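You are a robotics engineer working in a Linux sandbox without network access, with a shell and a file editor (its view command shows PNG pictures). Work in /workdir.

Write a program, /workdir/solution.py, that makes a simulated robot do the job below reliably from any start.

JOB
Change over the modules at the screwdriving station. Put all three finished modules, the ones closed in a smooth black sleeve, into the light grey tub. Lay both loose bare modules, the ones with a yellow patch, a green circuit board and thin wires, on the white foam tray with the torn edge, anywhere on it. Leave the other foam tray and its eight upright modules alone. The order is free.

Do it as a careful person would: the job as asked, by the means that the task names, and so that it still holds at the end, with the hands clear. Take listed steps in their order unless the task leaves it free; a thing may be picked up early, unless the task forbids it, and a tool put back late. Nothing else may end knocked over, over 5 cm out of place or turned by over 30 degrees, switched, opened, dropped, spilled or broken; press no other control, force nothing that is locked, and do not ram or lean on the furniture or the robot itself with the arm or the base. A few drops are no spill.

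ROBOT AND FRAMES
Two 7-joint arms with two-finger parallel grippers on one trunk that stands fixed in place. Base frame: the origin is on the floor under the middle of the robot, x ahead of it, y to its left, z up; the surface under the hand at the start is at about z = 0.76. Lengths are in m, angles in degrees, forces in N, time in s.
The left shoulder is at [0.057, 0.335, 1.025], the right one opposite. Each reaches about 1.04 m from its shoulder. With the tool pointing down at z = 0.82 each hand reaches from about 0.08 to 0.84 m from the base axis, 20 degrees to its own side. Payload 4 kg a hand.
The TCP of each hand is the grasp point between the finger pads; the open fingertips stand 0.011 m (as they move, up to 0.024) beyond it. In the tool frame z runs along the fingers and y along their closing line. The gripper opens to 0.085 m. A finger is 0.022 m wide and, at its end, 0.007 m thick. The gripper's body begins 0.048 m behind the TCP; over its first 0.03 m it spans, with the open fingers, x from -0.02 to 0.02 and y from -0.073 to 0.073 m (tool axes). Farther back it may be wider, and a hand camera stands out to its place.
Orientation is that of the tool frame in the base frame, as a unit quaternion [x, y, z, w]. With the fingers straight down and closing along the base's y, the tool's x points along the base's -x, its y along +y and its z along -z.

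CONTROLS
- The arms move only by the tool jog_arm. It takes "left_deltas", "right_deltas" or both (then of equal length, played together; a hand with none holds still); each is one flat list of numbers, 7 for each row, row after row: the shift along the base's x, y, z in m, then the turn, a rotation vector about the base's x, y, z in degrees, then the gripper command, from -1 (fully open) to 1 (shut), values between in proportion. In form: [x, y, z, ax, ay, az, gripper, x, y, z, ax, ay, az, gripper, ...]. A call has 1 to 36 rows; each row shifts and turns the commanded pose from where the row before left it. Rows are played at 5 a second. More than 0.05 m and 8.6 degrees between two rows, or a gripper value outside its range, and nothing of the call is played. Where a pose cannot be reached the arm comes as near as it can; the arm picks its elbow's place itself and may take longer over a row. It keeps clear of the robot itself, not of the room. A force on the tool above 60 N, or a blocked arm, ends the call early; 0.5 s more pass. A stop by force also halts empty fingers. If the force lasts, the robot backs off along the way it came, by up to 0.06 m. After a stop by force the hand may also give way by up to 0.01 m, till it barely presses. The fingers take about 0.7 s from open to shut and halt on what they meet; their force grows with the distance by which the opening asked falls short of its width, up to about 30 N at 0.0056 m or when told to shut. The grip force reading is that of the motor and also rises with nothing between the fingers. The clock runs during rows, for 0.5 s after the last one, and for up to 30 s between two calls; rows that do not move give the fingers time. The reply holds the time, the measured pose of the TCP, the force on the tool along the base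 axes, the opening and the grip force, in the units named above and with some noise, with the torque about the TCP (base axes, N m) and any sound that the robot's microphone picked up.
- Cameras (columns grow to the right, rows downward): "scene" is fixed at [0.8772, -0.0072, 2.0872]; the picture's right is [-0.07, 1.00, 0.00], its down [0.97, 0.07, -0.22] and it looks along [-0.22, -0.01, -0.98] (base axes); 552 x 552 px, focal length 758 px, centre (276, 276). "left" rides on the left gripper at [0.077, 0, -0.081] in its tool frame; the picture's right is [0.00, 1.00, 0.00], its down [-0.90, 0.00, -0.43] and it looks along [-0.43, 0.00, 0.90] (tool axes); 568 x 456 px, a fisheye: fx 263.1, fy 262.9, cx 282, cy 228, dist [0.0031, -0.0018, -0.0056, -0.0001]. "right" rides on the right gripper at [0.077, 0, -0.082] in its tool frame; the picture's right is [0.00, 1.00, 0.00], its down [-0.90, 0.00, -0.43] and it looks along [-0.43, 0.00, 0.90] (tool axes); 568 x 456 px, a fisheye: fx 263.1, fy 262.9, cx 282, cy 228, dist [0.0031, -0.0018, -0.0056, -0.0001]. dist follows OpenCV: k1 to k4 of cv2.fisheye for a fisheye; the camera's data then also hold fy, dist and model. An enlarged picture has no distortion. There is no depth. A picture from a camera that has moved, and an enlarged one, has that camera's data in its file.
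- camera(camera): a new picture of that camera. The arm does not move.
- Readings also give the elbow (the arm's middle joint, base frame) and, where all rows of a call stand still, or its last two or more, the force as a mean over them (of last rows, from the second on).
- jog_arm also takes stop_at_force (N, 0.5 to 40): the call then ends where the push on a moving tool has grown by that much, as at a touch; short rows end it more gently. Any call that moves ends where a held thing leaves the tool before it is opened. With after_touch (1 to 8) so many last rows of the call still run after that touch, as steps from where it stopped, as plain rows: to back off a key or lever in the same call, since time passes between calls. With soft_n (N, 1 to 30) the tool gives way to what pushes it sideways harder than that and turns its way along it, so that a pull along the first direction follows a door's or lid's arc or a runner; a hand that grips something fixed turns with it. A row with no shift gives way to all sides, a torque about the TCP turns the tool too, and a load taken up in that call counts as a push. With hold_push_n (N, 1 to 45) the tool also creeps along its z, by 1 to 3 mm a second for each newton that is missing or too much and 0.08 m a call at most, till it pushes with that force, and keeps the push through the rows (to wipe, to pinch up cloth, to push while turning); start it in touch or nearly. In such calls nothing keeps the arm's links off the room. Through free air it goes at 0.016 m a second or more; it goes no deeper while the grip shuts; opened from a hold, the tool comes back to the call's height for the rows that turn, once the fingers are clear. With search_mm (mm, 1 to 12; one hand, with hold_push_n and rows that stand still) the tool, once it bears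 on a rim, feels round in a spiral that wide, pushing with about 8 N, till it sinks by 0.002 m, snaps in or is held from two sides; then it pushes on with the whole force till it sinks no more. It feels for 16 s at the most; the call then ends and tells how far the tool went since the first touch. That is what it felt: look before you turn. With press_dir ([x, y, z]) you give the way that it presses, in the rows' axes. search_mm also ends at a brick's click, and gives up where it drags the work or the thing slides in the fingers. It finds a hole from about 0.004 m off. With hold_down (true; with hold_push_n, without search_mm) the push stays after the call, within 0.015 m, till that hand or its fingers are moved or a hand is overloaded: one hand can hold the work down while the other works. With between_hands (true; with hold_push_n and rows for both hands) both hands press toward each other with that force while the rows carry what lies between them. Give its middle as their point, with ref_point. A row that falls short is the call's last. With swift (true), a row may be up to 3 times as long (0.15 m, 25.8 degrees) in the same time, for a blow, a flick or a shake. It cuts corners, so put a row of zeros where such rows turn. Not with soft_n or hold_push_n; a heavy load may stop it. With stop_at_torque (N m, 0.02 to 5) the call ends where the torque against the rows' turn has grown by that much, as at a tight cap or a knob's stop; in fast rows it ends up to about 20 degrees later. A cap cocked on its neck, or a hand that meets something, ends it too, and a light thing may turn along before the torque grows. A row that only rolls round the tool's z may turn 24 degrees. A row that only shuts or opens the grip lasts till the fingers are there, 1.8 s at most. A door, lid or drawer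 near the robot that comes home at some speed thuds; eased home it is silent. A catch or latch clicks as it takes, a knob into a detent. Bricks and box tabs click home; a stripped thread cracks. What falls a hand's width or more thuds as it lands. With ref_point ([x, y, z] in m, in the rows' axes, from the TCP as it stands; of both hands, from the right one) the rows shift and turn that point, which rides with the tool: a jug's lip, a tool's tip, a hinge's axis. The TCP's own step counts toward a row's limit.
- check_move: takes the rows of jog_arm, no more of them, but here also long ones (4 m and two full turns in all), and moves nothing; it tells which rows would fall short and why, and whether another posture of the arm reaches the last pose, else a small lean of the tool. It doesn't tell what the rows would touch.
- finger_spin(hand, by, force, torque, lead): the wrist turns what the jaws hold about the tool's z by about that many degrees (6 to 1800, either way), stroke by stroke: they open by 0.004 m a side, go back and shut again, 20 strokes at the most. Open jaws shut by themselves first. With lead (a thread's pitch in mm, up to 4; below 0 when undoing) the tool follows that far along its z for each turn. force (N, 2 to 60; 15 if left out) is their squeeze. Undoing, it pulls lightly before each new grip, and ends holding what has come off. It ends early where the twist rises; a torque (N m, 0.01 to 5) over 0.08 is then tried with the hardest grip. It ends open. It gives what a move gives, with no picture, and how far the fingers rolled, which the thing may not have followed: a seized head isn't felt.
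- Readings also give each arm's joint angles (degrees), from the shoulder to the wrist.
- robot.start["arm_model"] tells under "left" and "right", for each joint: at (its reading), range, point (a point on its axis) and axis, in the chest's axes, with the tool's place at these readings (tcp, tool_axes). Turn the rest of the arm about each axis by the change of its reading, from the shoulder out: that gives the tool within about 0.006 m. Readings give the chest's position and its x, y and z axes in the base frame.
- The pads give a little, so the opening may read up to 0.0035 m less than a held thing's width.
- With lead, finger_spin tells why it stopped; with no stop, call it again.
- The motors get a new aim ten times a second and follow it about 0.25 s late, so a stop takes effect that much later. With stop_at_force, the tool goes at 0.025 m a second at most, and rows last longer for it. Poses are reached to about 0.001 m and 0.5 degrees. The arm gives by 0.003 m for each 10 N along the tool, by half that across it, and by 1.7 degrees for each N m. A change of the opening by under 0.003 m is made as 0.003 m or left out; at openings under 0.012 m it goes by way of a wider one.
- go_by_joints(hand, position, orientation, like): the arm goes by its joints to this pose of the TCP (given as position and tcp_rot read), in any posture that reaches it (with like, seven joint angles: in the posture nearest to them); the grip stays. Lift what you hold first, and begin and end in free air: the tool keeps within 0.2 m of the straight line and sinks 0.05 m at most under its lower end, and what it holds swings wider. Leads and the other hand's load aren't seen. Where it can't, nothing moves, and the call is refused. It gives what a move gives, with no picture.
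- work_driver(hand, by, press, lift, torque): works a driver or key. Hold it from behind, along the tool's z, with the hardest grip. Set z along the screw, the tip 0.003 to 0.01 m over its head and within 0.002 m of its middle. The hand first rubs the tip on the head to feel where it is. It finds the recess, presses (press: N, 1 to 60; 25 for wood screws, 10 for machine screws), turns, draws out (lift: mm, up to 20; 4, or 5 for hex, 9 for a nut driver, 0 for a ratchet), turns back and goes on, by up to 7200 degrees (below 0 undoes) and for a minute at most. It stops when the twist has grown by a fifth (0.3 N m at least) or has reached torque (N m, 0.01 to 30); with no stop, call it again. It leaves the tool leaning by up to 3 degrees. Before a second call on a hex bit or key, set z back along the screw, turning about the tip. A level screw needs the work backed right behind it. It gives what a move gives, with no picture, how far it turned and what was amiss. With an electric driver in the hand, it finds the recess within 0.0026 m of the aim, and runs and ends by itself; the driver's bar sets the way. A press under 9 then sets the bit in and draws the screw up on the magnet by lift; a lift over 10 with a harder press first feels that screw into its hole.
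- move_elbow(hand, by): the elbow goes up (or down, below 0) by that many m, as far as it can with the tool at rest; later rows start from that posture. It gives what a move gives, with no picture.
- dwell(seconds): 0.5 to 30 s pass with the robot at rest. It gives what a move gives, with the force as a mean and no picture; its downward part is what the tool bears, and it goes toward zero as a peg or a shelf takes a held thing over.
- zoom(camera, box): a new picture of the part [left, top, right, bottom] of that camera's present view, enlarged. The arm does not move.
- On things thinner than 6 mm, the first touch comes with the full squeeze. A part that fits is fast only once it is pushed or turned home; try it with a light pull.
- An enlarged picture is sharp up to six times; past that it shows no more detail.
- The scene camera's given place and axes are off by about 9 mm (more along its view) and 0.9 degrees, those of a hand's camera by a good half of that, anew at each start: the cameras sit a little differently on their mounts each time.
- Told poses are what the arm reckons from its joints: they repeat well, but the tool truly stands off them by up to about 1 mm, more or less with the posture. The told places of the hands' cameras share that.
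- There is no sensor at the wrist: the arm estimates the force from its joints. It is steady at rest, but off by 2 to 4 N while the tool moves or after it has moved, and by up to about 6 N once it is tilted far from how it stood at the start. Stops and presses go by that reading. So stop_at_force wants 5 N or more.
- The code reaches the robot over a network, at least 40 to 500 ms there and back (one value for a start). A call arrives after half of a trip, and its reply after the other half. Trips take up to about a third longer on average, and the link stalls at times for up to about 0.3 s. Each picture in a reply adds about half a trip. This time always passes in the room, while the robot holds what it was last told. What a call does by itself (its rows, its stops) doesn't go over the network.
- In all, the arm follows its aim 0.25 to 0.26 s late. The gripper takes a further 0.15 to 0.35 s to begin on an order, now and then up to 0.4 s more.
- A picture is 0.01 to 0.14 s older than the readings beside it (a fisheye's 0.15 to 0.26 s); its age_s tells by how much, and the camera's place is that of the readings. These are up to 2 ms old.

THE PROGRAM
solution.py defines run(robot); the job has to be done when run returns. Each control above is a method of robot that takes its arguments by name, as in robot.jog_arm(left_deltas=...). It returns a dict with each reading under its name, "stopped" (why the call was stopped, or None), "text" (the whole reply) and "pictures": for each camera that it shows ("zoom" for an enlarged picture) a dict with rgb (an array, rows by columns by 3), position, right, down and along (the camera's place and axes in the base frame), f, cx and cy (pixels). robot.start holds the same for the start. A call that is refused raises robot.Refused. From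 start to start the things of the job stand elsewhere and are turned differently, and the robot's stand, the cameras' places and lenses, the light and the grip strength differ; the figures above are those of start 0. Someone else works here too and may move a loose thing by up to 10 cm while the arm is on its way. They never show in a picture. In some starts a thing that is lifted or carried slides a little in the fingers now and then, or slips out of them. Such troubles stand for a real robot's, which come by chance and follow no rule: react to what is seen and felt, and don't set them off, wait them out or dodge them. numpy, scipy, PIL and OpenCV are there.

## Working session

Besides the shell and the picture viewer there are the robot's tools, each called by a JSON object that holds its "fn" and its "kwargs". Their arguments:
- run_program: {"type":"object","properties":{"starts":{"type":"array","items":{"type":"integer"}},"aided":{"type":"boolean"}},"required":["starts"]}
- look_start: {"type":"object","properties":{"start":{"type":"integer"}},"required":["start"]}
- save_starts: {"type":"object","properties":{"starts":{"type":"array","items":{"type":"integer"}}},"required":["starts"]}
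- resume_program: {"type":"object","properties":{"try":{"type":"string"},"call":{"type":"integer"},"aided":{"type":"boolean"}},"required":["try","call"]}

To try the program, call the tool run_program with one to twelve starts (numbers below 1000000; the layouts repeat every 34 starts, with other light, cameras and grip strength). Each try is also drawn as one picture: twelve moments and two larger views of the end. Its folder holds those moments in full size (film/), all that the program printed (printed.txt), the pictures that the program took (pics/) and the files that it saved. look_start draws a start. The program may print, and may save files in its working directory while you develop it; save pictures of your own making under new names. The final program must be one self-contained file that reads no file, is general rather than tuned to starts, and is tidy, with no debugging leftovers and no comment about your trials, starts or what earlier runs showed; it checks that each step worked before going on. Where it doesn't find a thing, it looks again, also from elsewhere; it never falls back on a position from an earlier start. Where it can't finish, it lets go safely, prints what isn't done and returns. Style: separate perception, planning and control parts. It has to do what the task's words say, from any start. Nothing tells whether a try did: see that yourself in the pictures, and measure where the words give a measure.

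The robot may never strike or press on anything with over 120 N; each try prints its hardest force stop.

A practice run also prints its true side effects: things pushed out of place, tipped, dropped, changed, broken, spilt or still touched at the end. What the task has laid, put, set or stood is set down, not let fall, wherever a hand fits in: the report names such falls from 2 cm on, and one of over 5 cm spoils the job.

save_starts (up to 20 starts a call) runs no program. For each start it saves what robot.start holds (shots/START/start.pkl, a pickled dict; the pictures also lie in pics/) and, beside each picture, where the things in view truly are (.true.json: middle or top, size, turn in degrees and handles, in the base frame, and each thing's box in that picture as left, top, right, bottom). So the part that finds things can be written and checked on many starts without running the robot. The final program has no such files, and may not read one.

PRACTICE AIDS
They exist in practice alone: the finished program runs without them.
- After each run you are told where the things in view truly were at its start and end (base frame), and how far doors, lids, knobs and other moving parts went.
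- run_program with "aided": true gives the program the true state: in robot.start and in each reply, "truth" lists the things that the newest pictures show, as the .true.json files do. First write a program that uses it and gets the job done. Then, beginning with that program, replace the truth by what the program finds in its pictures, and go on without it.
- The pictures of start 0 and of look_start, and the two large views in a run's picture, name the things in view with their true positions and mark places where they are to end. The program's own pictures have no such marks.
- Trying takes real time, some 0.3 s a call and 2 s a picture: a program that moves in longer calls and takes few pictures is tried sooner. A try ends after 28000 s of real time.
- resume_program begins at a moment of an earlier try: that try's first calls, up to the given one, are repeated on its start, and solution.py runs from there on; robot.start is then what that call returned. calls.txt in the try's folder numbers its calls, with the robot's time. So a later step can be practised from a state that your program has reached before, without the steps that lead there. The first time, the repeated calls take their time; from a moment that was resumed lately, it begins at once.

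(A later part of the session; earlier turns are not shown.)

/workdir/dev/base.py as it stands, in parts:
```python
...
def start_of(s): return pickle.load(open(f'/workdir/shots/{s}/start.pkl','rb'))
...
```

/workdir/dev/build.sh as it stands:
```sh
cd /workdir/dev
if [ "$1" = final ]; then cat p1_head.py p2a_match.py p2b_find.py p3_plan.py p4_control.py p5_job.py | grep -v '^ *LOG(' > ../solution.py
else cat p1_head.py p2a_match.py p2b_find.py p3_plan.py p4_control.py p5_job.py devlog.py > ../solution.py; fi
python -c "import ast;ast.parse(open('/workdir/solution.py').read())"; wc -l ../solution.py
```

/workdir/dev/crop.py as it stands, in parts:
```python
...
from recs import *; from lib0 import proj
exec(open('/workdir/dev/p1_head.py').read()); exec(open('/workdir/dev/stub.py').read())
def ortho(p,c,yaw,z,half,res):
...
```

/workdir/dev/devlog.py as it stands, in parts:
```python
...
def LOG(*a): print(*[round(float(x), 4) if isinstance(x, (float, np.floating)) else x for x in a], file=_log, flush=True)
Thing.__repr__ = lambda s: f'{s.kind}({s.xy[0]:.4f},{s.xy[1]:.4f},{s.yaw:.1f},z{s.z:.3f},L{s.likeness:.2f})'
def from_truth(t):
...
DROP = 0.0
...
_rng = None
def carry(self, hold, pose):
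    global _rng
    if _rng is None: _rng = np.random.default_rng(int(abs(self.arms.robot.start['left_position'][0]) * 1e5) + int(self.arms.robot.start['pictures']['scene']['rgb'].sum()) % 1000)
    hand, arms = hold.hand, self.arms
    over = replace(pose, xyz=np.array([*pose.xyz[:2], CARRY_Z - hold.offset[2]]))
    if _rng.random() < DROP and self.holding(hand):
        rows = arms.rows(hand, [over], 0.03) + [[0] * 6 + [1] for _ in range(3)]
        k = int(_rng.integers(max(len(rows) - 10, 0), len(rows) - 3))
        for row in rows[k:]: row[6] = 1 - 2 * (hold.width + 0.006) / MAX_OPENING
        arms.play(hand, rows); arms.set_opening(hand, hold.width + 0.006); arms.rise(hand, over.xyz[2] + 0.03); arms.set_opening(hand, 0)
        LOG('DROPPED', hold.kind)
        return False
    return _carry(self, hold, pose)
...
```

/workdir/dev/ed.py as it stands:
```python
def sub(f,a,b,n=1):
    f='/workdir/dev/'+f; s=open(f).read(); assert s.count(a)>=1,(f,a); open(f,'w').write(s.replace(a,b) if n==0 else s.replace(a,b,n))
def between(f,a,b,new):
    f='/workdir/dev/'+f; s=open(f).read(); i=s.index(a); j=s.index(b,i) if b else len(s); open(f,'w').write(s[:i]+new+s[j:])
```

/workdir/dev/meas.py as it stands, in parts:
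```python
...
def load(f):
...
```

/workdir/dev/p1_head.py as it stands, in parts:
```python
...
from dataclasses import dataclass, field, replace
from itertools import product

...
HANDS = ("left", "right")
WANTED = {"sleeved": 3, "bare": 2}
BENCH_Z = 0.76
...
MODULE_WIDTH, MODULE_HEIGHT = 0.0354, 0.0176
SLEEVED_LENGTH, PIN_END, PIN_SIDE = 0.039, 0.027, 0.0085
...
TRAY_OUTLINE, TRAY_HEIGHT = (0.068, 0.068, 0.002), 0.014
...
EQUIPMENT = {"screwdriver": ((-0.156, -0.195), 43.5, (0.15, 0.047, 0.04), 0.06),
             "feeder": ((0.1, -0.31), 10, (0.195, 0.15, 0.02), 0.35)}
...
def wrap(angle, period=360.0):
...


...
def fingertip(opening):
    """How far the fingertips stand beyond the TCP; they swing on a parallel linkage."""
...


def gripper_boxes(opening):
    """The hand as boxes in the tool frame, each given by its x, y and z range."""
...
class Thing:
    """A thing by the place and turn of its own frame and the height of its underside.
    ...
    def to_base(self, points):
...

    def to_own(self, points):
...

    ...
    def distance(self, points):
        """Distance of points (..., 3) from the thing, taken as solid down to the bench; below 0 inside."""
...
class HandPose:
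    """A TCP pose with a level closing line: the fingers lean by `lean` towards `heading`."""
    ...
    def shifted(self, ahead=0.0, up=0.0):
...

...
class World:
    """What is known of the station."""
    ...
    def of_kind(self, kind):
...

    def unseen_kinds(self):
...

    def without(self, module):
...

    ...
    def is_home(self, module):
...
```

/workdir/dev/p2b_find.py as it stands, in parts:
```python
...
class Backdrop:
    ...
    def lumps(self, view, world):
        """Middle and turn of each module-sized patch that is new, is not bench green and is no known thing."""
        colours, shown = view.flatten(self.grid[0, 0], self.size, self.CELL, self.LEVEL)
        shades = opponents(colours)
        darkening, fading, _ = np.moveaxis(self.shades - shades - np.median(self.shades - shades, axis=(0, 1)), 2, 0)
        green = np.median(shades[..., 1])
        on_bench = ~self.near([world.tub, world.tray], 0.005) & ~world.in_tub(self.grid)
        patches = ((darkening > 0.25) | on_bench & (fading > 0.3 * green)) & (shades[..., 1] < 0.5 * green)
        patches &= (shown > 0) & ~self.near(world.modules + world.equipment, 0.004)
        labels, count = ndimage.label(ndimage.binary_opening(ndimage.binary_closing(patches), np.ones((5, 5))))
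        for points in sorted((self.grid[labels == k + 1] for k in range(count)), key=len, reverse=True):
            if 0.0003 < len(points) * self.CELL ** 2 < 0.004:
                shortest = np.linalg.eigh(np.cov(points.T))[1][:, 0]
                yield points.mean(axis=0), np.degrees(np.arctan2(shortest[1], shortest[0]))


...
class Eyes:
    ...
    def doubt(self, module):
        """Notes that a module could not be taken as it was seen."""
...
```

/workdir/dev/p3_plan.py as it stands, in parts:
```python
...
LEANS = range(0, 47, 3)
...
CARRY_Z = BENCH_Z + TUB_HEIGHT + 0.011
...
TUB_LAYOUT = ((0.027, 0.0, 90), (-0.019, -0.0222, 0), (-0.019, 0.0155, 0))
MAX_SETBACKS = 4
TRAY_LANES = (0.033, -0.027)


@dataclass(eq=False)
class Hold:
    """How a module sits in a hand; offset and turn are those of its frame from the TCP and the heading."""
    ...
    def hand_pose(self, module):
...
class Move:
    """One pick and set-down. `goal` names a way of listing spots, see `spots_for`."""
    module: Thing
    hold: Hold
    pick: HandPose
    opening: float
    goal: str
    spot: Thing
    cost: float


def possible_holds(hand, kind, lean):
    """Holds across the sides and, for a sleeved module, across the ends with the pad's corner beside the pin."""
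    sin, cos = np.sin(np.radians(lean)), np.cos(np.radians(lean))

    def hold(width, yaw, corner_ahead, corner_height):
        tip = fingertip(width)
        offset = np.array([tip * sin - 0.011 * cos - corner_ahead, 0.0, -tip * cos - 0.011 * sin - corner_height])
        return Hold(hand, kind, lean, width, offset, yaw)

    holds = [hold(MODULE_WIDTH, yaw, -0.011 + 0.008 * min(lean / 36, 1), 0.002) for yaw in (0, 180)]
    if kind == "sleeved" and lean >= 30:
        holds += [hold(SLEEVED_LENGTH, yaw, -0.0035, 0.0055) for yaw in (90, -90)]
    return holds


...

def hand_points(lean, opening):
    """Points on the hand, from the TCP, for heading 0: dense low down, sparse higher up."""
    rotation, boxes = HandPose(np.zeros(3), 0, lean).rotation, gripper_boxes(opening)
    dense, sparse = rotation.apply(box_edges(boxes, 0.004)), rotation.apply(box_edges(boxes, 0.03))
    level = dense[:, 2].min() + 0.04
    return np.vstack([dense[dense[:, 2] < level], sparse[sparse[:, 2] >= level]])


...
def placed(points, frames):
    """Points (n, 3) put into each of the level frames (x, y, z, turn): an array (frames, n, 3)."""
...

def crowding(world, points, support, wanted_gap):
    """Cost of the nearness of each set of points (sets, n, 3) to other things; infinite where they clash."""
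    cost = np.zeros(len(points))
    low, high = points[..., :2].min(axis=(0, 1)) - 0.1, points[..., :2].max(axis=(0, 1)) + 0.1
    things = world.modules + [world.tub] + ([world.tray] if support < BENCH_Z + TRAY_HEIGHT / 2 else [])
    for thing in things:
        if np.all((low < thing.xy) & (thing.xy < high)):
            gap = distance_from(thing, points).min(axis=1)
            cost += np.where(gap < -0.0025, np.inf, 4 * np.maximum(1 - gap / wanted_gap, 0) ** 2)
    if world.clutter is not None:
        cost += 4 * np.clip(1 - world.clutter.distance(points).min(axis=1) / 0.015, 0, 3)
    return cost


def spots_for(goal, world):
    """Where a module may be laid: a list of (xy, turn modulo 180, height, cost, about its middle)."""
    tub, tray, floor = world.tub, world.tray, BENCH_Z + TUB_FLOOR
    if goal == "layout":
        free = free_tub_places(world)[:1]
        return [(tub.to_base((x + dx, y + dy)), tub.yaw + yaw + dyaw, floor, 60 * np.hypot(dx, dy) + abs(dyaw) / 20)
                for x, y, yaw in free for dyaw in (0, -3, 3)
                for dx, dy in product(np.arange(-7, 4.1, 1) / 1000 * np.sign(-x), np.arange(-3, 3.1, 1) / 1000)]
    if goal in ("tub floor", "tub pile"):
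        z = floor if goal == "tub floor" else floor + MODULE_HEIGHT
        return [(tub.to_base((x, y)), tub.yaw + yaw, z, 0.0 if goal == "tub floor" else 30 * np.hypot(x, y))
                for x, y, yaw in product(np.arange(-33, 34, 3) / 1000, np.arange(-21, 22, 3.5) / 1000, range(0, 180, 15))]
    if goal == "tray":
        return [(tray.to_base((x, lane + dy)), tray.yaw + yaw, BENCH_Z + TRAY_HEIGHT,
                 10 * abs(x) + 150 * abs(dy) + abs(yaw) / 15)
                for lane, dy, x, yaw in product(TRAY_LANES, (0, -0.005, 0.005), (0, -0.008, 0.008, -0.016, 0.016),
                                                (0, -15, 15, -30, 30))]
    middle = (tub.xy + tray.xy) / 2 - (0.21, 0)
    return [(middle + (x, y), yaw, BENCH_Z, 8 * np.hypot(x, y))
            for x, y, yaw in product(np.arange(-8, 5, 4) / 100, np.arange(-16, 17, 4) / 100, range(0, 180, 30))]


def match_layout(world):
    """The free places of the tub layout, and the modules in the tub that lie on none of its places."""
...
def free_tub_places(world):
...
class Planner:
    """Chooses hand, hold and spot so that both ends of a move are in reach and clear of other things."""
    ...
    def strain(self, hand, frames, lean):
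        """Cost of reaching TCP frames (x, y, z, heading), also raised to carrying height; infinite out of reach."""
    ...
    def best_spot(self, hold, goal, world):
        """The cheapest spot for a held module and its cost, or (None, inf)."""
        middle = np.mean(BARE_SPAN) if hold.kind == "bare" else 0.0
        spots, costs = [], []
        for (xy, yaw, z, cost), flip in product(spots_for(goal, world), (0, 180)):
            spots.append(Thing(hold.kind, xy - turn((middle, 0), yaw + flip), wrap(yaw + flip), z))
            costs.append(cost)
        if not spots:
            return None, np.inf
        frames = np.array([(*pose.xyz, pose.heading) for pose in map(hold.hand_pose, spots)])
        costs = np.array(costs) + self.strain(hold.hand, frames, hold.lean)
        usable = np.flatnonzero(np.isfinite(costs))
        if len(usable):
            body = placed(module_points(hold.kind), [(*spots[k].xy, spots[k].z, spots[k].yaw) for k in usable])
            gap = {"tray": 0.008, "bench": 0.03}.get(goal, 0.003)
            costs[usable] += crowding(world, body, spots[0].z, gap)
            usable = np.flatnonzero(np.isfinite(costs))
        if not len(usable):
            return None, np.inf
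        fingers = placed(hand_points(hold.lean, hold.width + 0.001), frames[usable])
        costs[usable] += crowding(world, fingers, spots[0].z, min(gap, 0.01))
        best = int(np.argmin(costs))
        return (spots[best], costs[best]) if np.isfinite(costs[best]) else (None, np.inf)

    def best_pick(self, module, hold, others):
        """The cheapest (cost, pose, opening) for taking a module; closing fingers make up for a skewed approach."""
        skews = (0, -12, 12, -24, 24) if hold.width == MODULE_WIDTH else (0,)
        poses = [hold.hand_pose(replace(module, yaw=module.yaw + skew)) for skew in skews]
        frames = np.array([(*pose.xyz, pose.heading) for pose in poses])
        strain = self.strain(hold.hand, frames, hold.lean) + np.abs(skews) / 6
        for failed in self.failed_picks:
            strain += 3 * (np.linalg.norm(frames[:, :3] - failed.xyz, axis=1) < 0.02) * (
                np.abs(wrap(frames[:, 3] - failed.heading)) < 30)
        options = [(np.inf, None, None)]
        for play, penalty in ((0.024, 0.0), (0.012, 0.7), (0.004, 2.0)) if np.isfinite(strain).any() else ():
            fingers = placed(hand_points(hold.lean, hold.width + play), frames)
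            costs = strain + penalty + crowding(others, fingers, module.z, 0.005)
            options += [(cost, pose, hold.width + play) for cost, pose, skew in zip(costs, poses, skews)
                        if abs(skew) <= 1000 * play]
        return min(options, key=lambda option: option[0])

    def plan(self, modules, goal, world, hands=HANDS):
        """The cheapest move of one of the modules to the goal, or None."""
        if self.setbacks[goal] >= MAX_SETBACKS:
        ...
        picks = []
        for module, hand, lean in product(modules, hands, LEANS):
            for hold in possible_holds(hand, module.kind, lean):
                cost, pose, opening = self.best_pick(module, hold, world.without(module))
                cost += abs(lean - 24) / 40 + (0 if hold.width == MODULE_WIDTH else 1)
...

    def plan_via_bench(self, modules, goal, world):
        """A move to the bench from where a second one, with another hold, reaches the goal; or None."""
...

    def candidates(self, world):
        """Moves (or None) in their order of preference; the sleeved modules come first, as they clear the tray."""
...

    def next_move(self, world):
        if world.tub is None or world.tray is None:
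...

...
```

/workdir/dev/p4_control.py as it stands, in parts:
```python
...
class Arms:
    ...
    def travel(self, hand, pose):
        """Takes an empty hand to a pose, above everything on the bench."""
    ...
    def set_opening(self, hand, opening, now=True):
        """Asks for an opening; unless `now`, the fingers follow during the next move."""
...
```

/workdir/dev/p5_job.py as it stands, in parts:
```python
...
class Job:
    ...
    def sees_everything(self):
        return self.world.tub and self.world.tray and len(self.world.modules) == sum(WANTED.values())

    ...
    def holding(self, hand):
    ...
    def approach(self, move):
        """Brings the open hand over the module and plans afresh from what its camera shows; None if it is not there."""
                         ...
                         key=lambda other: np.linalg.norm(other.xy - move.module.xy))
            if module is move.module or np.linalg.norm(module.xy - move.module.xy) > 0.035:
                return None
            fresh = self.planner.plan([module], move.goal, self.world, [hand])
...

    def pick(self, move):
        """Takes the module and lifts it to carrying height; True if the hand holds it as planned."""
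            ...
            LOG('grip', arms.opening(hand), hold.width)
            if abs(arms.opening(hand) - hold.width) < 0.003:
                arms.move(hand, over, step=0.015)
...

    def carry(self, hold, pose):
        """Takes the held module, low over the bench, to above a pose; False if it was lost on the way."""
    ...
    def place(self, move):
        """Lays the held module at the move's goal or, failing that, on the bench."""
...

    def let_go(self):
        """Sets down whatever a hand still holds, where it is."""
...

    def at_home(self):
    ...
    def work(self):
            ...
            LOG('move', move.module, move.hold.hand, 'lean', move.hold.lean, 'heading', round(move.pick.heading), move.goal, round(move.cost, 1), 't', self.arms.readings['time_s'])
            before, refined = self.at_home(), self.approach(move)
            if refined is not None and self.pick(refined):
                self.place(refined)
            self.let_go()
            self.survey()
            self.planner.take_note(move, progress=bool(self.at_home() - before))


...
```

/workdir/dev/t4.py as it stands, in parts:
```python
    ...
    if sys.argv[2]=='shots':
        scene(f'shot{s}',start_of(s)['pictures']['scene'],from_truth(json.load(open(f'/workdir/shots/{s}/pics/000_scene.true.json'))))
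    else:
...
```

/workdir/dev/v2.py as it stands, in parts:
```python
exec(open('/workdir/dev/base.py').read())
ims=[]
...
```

View /workdir/start0/pics/000_scene.png

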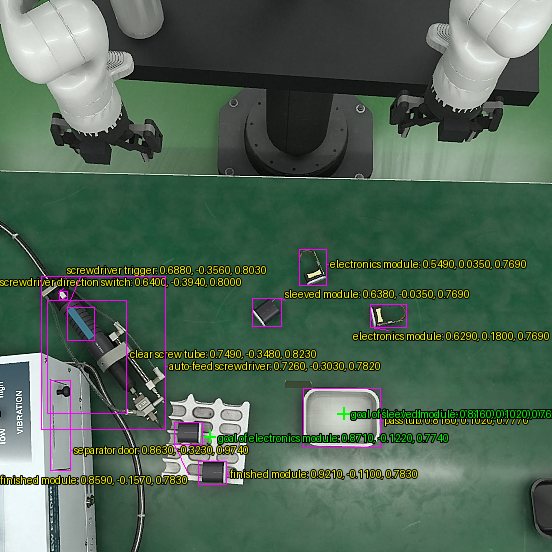

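```bash
cd /workdir && python - <<'E'
exec(open('/workdir/dev/ed.py').read())
sub('p2b_find.py','''        patches = ((darkening > 0.25) | on_bench & (fading > 0.3 * green)) & (shades[..., 1] < 0.5 * green)
        patches &= (shown > 0) & ~self.near(world.modules + world.equipment, 0.004)
''','''        patches = np.where(on_bench, (darkening > 0.25) | (fading > 0.3 * green), darkening > 0.55)
        patches &= (shades[..., 1] < 0.5 * green) & (shown > 0) & ~self.near(world.modules + world.equipment, 0.004)
''')
sub('p3_plan.py','''def possible_holds(hand, kind, lean):
    """Holds across the sides and, for a sleeved module, across the ends with the pad's corner beside the pin."""
    sin, cos = np.sin(np.radians(lean)), np.cos(np.radians(lean))

    def hold(width, yaw, corner_ahead, corner_height):
        tip = fingertip(width)
        offset = np.array([tip * sin - 0.011 * cos - corner_ahead, 0.0, -tip * cos - 0.011 * sin - corner_height])
        return Hold(hand, kind, lean, width, offset, yaw)

    holds = [hold(MODULE_WIDTH, yaw, -0.011 + 0.008 * min(lean / 36, 1), 0.002) for yaw in (0, 180)]
    if kind == "sleeved" and lean >= 30:
        holds += [hold(SLEEVED_LENGTH, yaw, -0.0035, 0.0055) for yaw in (90, -90)]
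    return holds
''','''def hold_by_corner(hand, kind, lean, width, yaw, corner):
    """The hold in which the pads' lowest corner lies so far ahead of and above the module's origin."""
    sin, cos, tip = np.sin(np.radians(lean)), np.cos(np.radians(lean)), fingertip(width)
    offset = np.array([tip * sin - 0.011 * cos - corner[0], 0.0, -tip * cos - 0.011 * sin - corner[1]])
    return Hold(hand, kind, lean, width, offset, yaw)


def possible_holds(hand, kind, lean):
    """Holds across the sides and, for a sleeved module, across the ends with the pad's corner beside the pin."""
    ways = [(MODULE_WIDTH, yaw, (-0.011 + 0.008 * min(lean / 36, 1), 0.002)) for yaw in (0, 180)]
    if kind == "sleeved" and lean >= 30:
        ways += [(SLEEVED_LENGTH, yaw, (-0.0035, 0.0055)) for yaw in (90, -90)]
    return [hold_by_corner(hand, kind, lean, *way) for way in ways]
''')
sub('p3_plan.py','''def hand_points(lean, opening):
    """Points on the hand, from the TCP, for heading 0: dense low down, sparse higher up."""
    rotation, boxes = HandPose(np.zeros(3), 0, lean).rotation, gripper_boxes(opening)
''','''@lru_cache(maxsize=None)
def hand_points(lean, opening):
    """Points on the hand and between its pads, from the TCP, for heading 0: dense low down, sparse higher up."""
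    rotation, tip = HandPose(np.zeros(3), 0, lean).rotation, fingertip(opening)
    boxes = gripper_boxes(opening) + [((-0.011, 0.011), (-opening / 2, opening / 2), (tip, tip))]
''')
sub('p1_head.py','from itertools import product','from functools import lru_cache\nfrom itertools import product')
between('p3_plan.py','def crowding(','def spots_for(','''def crowding(world, points, support, wanted_gap, least_gap):
    """Cost of the nearness of each set of points (sets, n, 3) to other things; infinite where they clash."""
    low, high = points[..., :2].min(axis=(0, 1)) - 0.1, points[..., :2].max(axis=(0, 1)) + 0.1
    things = world.modules + [world.tub] + ([world.tray] if support < BENCH_Z + TRAY_HEIGHT / 2 else [])
    near = [(thing, wanted_gap) for thing in things if np.all((low < thing.xy) & (thing.xy < high))]
    cost = np.zeros(len(points))
    for thing, wanted in near + [(thing, EQUIPMENT_GAP) for thing in world.equipment]:
        gap = thing.distance(points).min(axis=1)
        cost += np.where(gap < least_gap, np.inf, 4 * np.maximum(1 - gap / wanted, 0) ** 2)
    return cost


''')
sub('p3_plan.py','MAX_SETBACKS = 4\n','MAX_SETBACKS = 4\nEQUIPMENT_GAP = 0.012\n# A module that does not lie flat is taken with a wide opening, tilted and set on the bench, where it tips flat.\nRIGHTING_OPENING, RIGHTING_TILT = 0.07, 45\n')
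sub('p3_plan.py','crowding(world, body, spots[0].z, gap)','crowding(world, body, spots[0].z, gap, -0.0025)')
sub('p3_plan.py','crowding(world, fingers, spots[0].z, min(gap, 0.01))','crowding(world, fingers, spots[0].z, min(gap, 0.01), -0.0025)')
between('p3_plan.py','    def best_pick(','    def plan(self','''    def pick_costs(self, hand, poses, opening, module, world):
        """Cost of bringing the open hand around a module in each of the poses, which share one lean."""
        frames, lean = np.array([(*pose.xyz, pose.heading) for pose in poses]), poses[0].lean
        costs = self.strain(hand, frames, lean)
        for failed in self.failed_picks:
            alike = np.abs(wrap(frames[:, 3] - failed.heading)) < 30
            costs += 3 * (alike & (np.linalg.norm(frames[:, :3] - failed.xyz, axis=1) < 0.02))
        if np.isfinite(costs).any():
            fingers = placed(hand_points(lean, opening), frames)
            costs += crowding(world.without(module), fingers, module.z, 0.005, -0.0005)
        return costs

    def best_pick(self, module, hold, world):
        """The cheapest (cost, pose, opening) for taking a module; closing fingers make up for a skewed approach."""
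        options = []
        for play, penalty, most_skew in ((0.024, 0.0, 24), (0.012, 0.7, 12), (0.004, 2.0, 0)):
            skews = range(-most_skew, most_skew + 1, 12) if hold.width == MODULE_WIDTH else (0,)
            poses = [hold.hand_pose(replace(module, yaw=module.yaw + skew)) for skew in skews]
            costs = self.pick_costs(hold.hand, poses, hold.width + play, module, world) + np.abs(skews) / 6
            options += [(cost + penalty, pose, hold.width + play) for cost, pose in zip(costs, poses)]
        return min(options, key=lambda option: option[0])

''')
sub('p3_plan.py','''        for module, hand, lean in product(modules, hands, LEANS):
            for hold in possible_holds(hand, module.kind, lean):
                cost, pose, opening = self.best_pick(module, hold, world.without(module))''','''        for module, hand, lean in product([module for module in modules if not module.askew], hands, LEANS):
            for hold in possible_holds(hand, module.kind, lean):
                cost, pose, opening = self.best_pick(module, hold, world)''')
between('p3_plan.py','    def candidates(','    def next_move(','''    def plan_righting(self, modules, world):
        """The cheapest move that takes one of the modules however it lies and tips it flat on the bench, or None."""
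        if self.setbacks["righting"] >= MAX_SETBACKS:
            return None
        picks, yaws = [], np.arange(0, 360, 15)
        for module, hand, lean, ahead, height in product(modules, HANDS, (45, 24), (-0.006, -0.012, -0.018),
                                                         (0.004, 0.016)):
            holds = [hold_by_corner(hand, module.kind, lean, MODULE_WIDTH, yaw, (ahead, height)) for yaw in yaws]
            poses = [hold.hand_pose(module) for hold in holds]
            costs = self.pick_costs(hand, poses, RIGHTING_OPENING, module, world)
            costs += np.abs(wrap(yaws, 180)) / 15 + 150 * (height - ahead)
            best = int(np.argmin(costs))
            tilted = replace(holds[best], lean=lean - RIGHTING_TILT)
            picks.append(Move(module, tilted, poses[best], RIGHTING_OPENING, "righting", None, costs[best]))
        for move in sorted((move for move in picks if np.isfinite(move.cost)), key=lambda move: move.cost):
            spot = self.best_spot(move.hold, "bench", world.without(move.module))[0]
            if spot is not None:
                return replace(move, spot=spot)
        return None

    def candidates(self, world):
        """Moves (or None) in their order of preference; the sleeved modules come first, as they clear the tray."""
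        sleeved, bare = ([module for module in world.of_kind(kind) if not world.is_home(module)] for kind in WANTED)
        strays = match_layout(world)[1]
        yield self.plan_righting([module for module in sleeved + bare if module.askew], world)
        yield self.plan([module for module in strays if module.kind == "bare"], "bench", world)
        if sleeved:
            strays = [module for module in strays if module.kind == "sleeved"]
            if strays and len(sleeved) == 1:
                yield self.plan(sleeved, "tub floor", world)
            for modules, goal in ((strays, "layout"), (sleeved, "layout"), (sleeved, "tub floor")):
                yield self.plan(modules, goal, world) or self.plan_via_bench(modules, goal, world)
            yield self.plan_righting(strays, world)
            yield self.plan(sleeved, "tub pile", world) or self.plan_via_bench(sleeved, "tub pile", world)
        yield self.plan(bare, "tray", world) or self.plan_via_bench(bare, "tray", world)
        yield self.plan_righting(sleeved + bare, world)

''')
sub('p3_plan.py','"""One pick and set-down. `goal` names a way of listing spots, see `spots_for`."""','"""One pick and set-down. `goal` is "righting" or names a way of listing spots, see `spots_for`."""')
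# job
sub('p5_job.py','return self.world.tub and self.world.tray and len(self.world.modules) == sum(WANTED.values())','return self.world.tub and self.world.tray and not self.world.unseen_kinds()')
sub('p5_job.py','''            if module is move.module or np.linalg.norm(module.xy - move.module.xy) > 0.035:
                return None''','''            if module is move.module or module.likeness < 0.28 or np.linalg.norm(module.xy - move.module.xy) > 0.035:
                return None''')
sub('p5_job.py','''            if abs(arms.opening(hand) - hold.width) < 0.003:''','''            if abs(arms.opening(hand) - hold.width) < (0.022 if move.goal == "righting" else 0.003):''')
sub('p5_job.py','''    def let_go(self):''','''    def carry_out(self, move):
        """Takes the move's module and sets it down again; False if it could not be taken."""
        if move.goal == "righting":
            self.arms.set_opening(move.hold.hand, move.opening, now=False)
            taken = self.arms.travel(move.hold.hand, move.pick.shifted(up=CARRY_Z - move.module.z)) and self.pick(move)
            if taken:
                self.carry(move.hold, move.hold.hand_pose(move.spot))
        else:
            move = self.approach(move)
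            taken = move is not None and self.pick(move)
            if taken:
                self.place(move)
        self.let_go()
        return taken

    def let_go(self):''')
sub('p5_job.py','''            before, refined = self.at_home(), self.approach(move)
            if refined is not None and self.pick(refined):
                self.place(refined)
            self.let_go()
''','''            before = self.at_home()
            if not self.carry_out(move):
                self.eyes.doubt(move.module)
''')
E
cat > dev/tplan.py <<'E'
exec(open('/workdir/dev/base.py').read())
for s in map(int,sys.argv[1:]):
    st=start_of(s); P=Planner(st); T=from_truth(json.load(open(f'/workdir/shots/{s}/pics/000_scene.true.json')))
    w=World([t for t in T if t.kind=='tub'][0],[t for t in T if t.kind=='tray'][0],[t for t in T if t.kind in WANTED])
    w.equipment=[Thing(k,w.tray.to_base(m),w.tray.yaw+y) for k,(m,y,_,_) in EQUIPMENT.items()]
    o=[]
    for i in range(9):
        t=time.time(); m=P.next_move(w)
        if m is None: break
        g=[min(e.distance(placed(hand_points(p.lean,op),[(*p.xyz,p.heading)])).min() for e in w.equipment) for p,op in ((m.pick,m.opening),(m.hold.hand_pose(m.spot),m.hold.width))]
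        o.append(f"{m.module.kind[0]}:{m.hold.hand[0]} l{m.hold.lean} h{m.pick.heading:.0f} w{m.hold.width*1e3:.0f}/{m.opening*1e3:.0f} {m.goal[:3]} c{m.cost:.1f} g{g[0]*1e3:.0f},{g[1]*1e3:.0f} {time.time()-t:.0f}s")
        sp=m.spot
        if m.goal=='layout' and len(free_tub_places(w))==3 and m.hold.width==MODULE_WIDTH:
            own=w.tub.to_own(sp.xy); sp=replace(sp,xy=w.tub.to_base((np.sign(own[0])*0.0385,own[1])))
        w=replace(w,modules=w.without(m.module).modules+[sp])
    print(s,sum(map(w.is_home,w.modules)),' | '.join(o),flush=True)
E
(python dev/tplan.py 0 1 2 3 4 5 6 7 8 9 > /tmp/a.txt 2>&1 &) ; python dev/tplan.py 10 11 12 13 14 15 16 17 18 19 > /tmp/b.txt 2>&1; sleep 15; cat /tmp/a.txt /tmp/b.txt
```

```text
0 5 s:l l24 h-48 w35/59 lay c0.2 g192,267 1s | s:r l42 h3 w39/63 lay c1.7 g39,221 0s | s:r l30 h3 w39/63 lay c2.4 g8,218 0s | b:r l33 h26 w35/59 tra c0.3 g255,23 0s | b:r l33 h104 w35/59 tra c1.1 g191,54 0s
1 5 s:l l24 h-48 w35/59 lay c0.2 g167,269 0s | s:r l30 h-5 w39/63 lay c1.4 g54,223 0s | s:r l30 h-5 w39/63 lay c2.0 g7,223 0s | b:r l24 h-1 w35/59 tra c0.3 g230,54 0s | b:r l18 h102 w35/59 tra c0.8 g241,12 0s
2 5 s:l l24 h-26 w35/59 lay c0.2 g167,268 0s | s:r l36 h-1 w39/63 lay c1.6 g47,222 0s | s:r l30 h-1 w39/63 lay c1.9 g9,222 0s | b:r l24 h4 w35/59 tra c0.2 g167,30 0s | b:r l24 h77 w35/59 tra c0.3 g193,54 0s
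3 5 s:l l24 h-57 w35/59 lay c0.3 g145,268 0s | s:r l36 h-1 w39/63 lay c1.6 g47,222 0s | s:r l30 h-1 w39/63 lay c1.9 g8,222 0s | b:r l27 h23 w35/59 tra c0.1 g272,28 0s | b:r l30 h84 w35/59 tra c0.8 g138,60 0s
4 5 s:l l24 h-32 w35/59 lay c0.2 g106,267 0s | s:r l33 h0 w39/63 lay c1.5 g51,222 0s | s:r l30 h0 w39/63 lay c1.8 g8,222 0s | b:r l24 h15 w35/59 tra c0.1 g138,30 0s | b:r l24 h114 w35/59 tra c1.0 g183,54 0s
5 5 s:l l27 h-7 w35/59 lay c0.6 g85,267 1s | s:r l30 h-5 w39/63 lay c1.4 g54,222 0s | s:r l30 h-5 w39/63 lay c1.7 g9,222 0s | b:r l24 h-2 w35/59 tra c0.3 g379,54 0s | b:r l21 h89 w35/47 tra c1.5 g160,11 0s
6 5 s:l l24 h-66 w35/59 lay c0.4 g170,267 0s | s:r l30 h-1 w39/63 lay c1.4 g54,221 0s | s:r l30 h-1 w39/63 lay c1.9 g8,221 0s | b:r l24 h67 w35/59 tra c0.2 g182,30 0s | b:r l24 h97 w35/59 tra c0.6 g238,54 0s
7 5 s:l l24 h-97 w35/59 lay c0.7 g189,269 0s | s:r l30 h-2 w39/63 lay c1.4 g54,223 0s | s:r l30 h-2 w39/63 lay c2.0 g8,223 0s | b:r l24 h45 w35/59 tra c0.1 g297,54 0s | b:r l21 h87 w35/59 tra c0.7 g135,11 0s
8 5 s:r l33 h63 w35/59 lay c1.1 g54,265 1s | s:r l33 h2 w39/63 lay c1.5 g51,223 0s | s:r l30 h2 w39/63 lay c2.2 g7,223 0s | b:r l24 h41 w35/59 tra c0.1 g209,54 0s | b:r l24 h19 w35/59 tra c0.3 g353,30 0s
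9 5 s:l l24 h-88 w35/59 lay c0.6 g108,268 0s | s:r l42 h-1 w39/63 lay c1.7 g39,222 0s | s:r l30 h-1 w39/63 lay c2.2 g9,219 0s | b:r l24 h41 w35/59 tra c0.1 g59,54 0s | b:r l21 h62 w35/59 tra c0.3 g223,11 0s
10 5 s:l l24 h-17 w35/59 lay c0.2 g100,267 1s | s:r l45 h-3 w39/63 lay c1.9 g34,222 0s | s:r l33 h-3 w39/63 lay c3.1 g7,221 0s | b:l l45 h-50 w35/59 tra c0.7 g250,54 0s | b:r l21 h-37 w35/59 tra c1.2 g367,11 0s
11 5 s:l l30 h-92 w35/59 lay c0.9 g193,267 0s | s:r l30 h-7 w39/63 lay c1.4 g54,223 0s | s:r l30 h-7 w39/63 lay c1.9 g8,223 0s | b:r l24 h10 w35/59 tra c0.1 g120,54 0s | b:r l42 h90 w35/59 tra c1.4 g188,14 0s
12 5 s:r l21 h11 w35/59 lay c0.4 g115,267 0s | s:r l30 h-4 w39/63 lay c1.4 g54,221 0s | s:r l30 h-4 w39/63 lay c1.8 g9,221 0s | b:r l24 h43 w35/59 tra c0.1 g168,30 0s | b:r l24 h-22 w35/59 tra c0.4 g89,64 0s
13 5 s:l l24 h-14 w35/59 lay c0.3 g37,268 1s | s:r l30 h-6 w39/63 lay c1.4 g54,223 0s | s:r l30 h-6 w39/63 lay c2.0 g8,223 0s | b:r l24 h2 w35/59 tra c0.4 g361,30 0s | b:l l45 h-79 w35/59 tra c1.0 g177,55 0s
14 5 s:l l24 h-1 w35/59 lay c0.5 g187,269 0s | s:r l39 h1 w39/63 lay c1.6 g43,223 0s | s:r l30 h1 w39/63 lay c1.8 g8,223 0s | b:r l27 h-7 w35/59 tra c0.5 g261,28 0s | b:r l24 h107 w35/59 tra c1.1 g100,54 0s
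15 5 s:l l24 h-72 w35/59 lay c0.4 g144,269 0s | s:r l42 h2 w39/63 lay c1.7 g39,223 0s | s:r l30 h2 w39/63 lay c2.3 g9,220 0s | b:r l30 h25 w35/59 tra c0.2 g66,26 0s | b:r l33 h4 w35/59 tra c0.5 g224,59 0s
16 5 s:l l24 h-63 w35/59 lay c0.3 g99,268 0s | s:r l39 h-3 w39/63 lay c1.7 g43,222 0s | s:r l30 h-3 w39/63 lay c2.4 g7,221 0s | b:r l24 h44 w35/59 tra c0.1 g230,54 0s | b:r l24 h-4 w35/59 tra c0.2 g87,30 0s
17 5 s:l l24 h30 w35/59 lay c0.9 g69,269 1s | s:r l33 h-3 w39/63 lay c1.6 g51,223 0s | s:r l30 h-3 w39/63 lay c1.9 g8,223 0s | b:l l36 h-20 w35/59 tra c0.5 g221,58 0s | b:r l24 h-35 w35/59 tra c1.1 g279,30 0s
18 5 s:l l27 h-55 w35/59 lay c0.4 g81,268 0s | s:r l30 h-4 w39/63 lay c1.4 g54,223 0s | s:r l30 h-4 w39/63 lay c1.9 g8,223 0s | b:r l24 h12 w35/59 tra c0.1 g249,30 0s | b:r l24 h45 w35/59 tra c0.2 g120,64 0s
19 5 s:l l24 h-64 w35/59 lay c0.3 g148,268 0s | s:r l33 h-6 w39/63 lay c1.5 g51,223 0s | s:r l30 h-6 w39/63 lay c1.9 g8,223 0s | b:r l24 h-21 w35/59 tra c0.6 g238,54 0s | b:r l36 h96 w35/59 tra c1.1 g169,20 0s
```

```bash
cd /workdir && python dev/t8.py 007 008 009 010 011 | cut -c1-260
```

```text
011_start35 24 lumps [([0.717, -0.059], -119)] missing [('sleeved', [0.72, -0.057, 0.78], -38.0, 81)]
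011_start35 69 lumps [([0.749, -0.026], 164)] missing [('sleeved', [0.749, -0.029, 0.788], -19.0, 90)]
011_start36 11 lumps [([0.687, 0.149], -170)] missing [('sleeved', [0.691, 0.157, 0.779], -152.0, 72)]
011_start38 17 lumps [([0.725, 0.129], 159)] missing [('sleeved', [0.725, 0.122, 0.776], -105.0, 58)]
011_start38 53 lumps [([0.725, 0.128], 161), ([0.738, -0.129], 177)] missing [('sleeved', [0.726, 0.122, 0.776], -105.0, 57), ('bare', [0.74, -0.13, 0.791], 8.0, 90)]
011_start39 25 lumps [([0.759, -0.088], -109)] missing [('sleeved', [0.761, -0.092, 0.78], -53.0, 78)]
206
```

```bash
cd /workdir && sed -i 's/^DROP = .*/DROP = 0.3/' dev/devlog.py && python - <<'E'
exec(open('/workdir/dev/ed.py').read())
sub('devlog.py',"if _rng.random() < DROP and self.holding(hand):","if _rng.random() < DROP and self.holding(hand) and hold.lean > 0:")
sub('devlog.py',"L{s.likeness:.2f})'","L{s.likeness:.2f})' + '*' * s.askew")
sub('summ.py',"[^)]*\\) (.*)'","[^)]*\\)\\*? (.*)'")
E
bash dev/build.sh
```

```text
1323 ../solution.py
```

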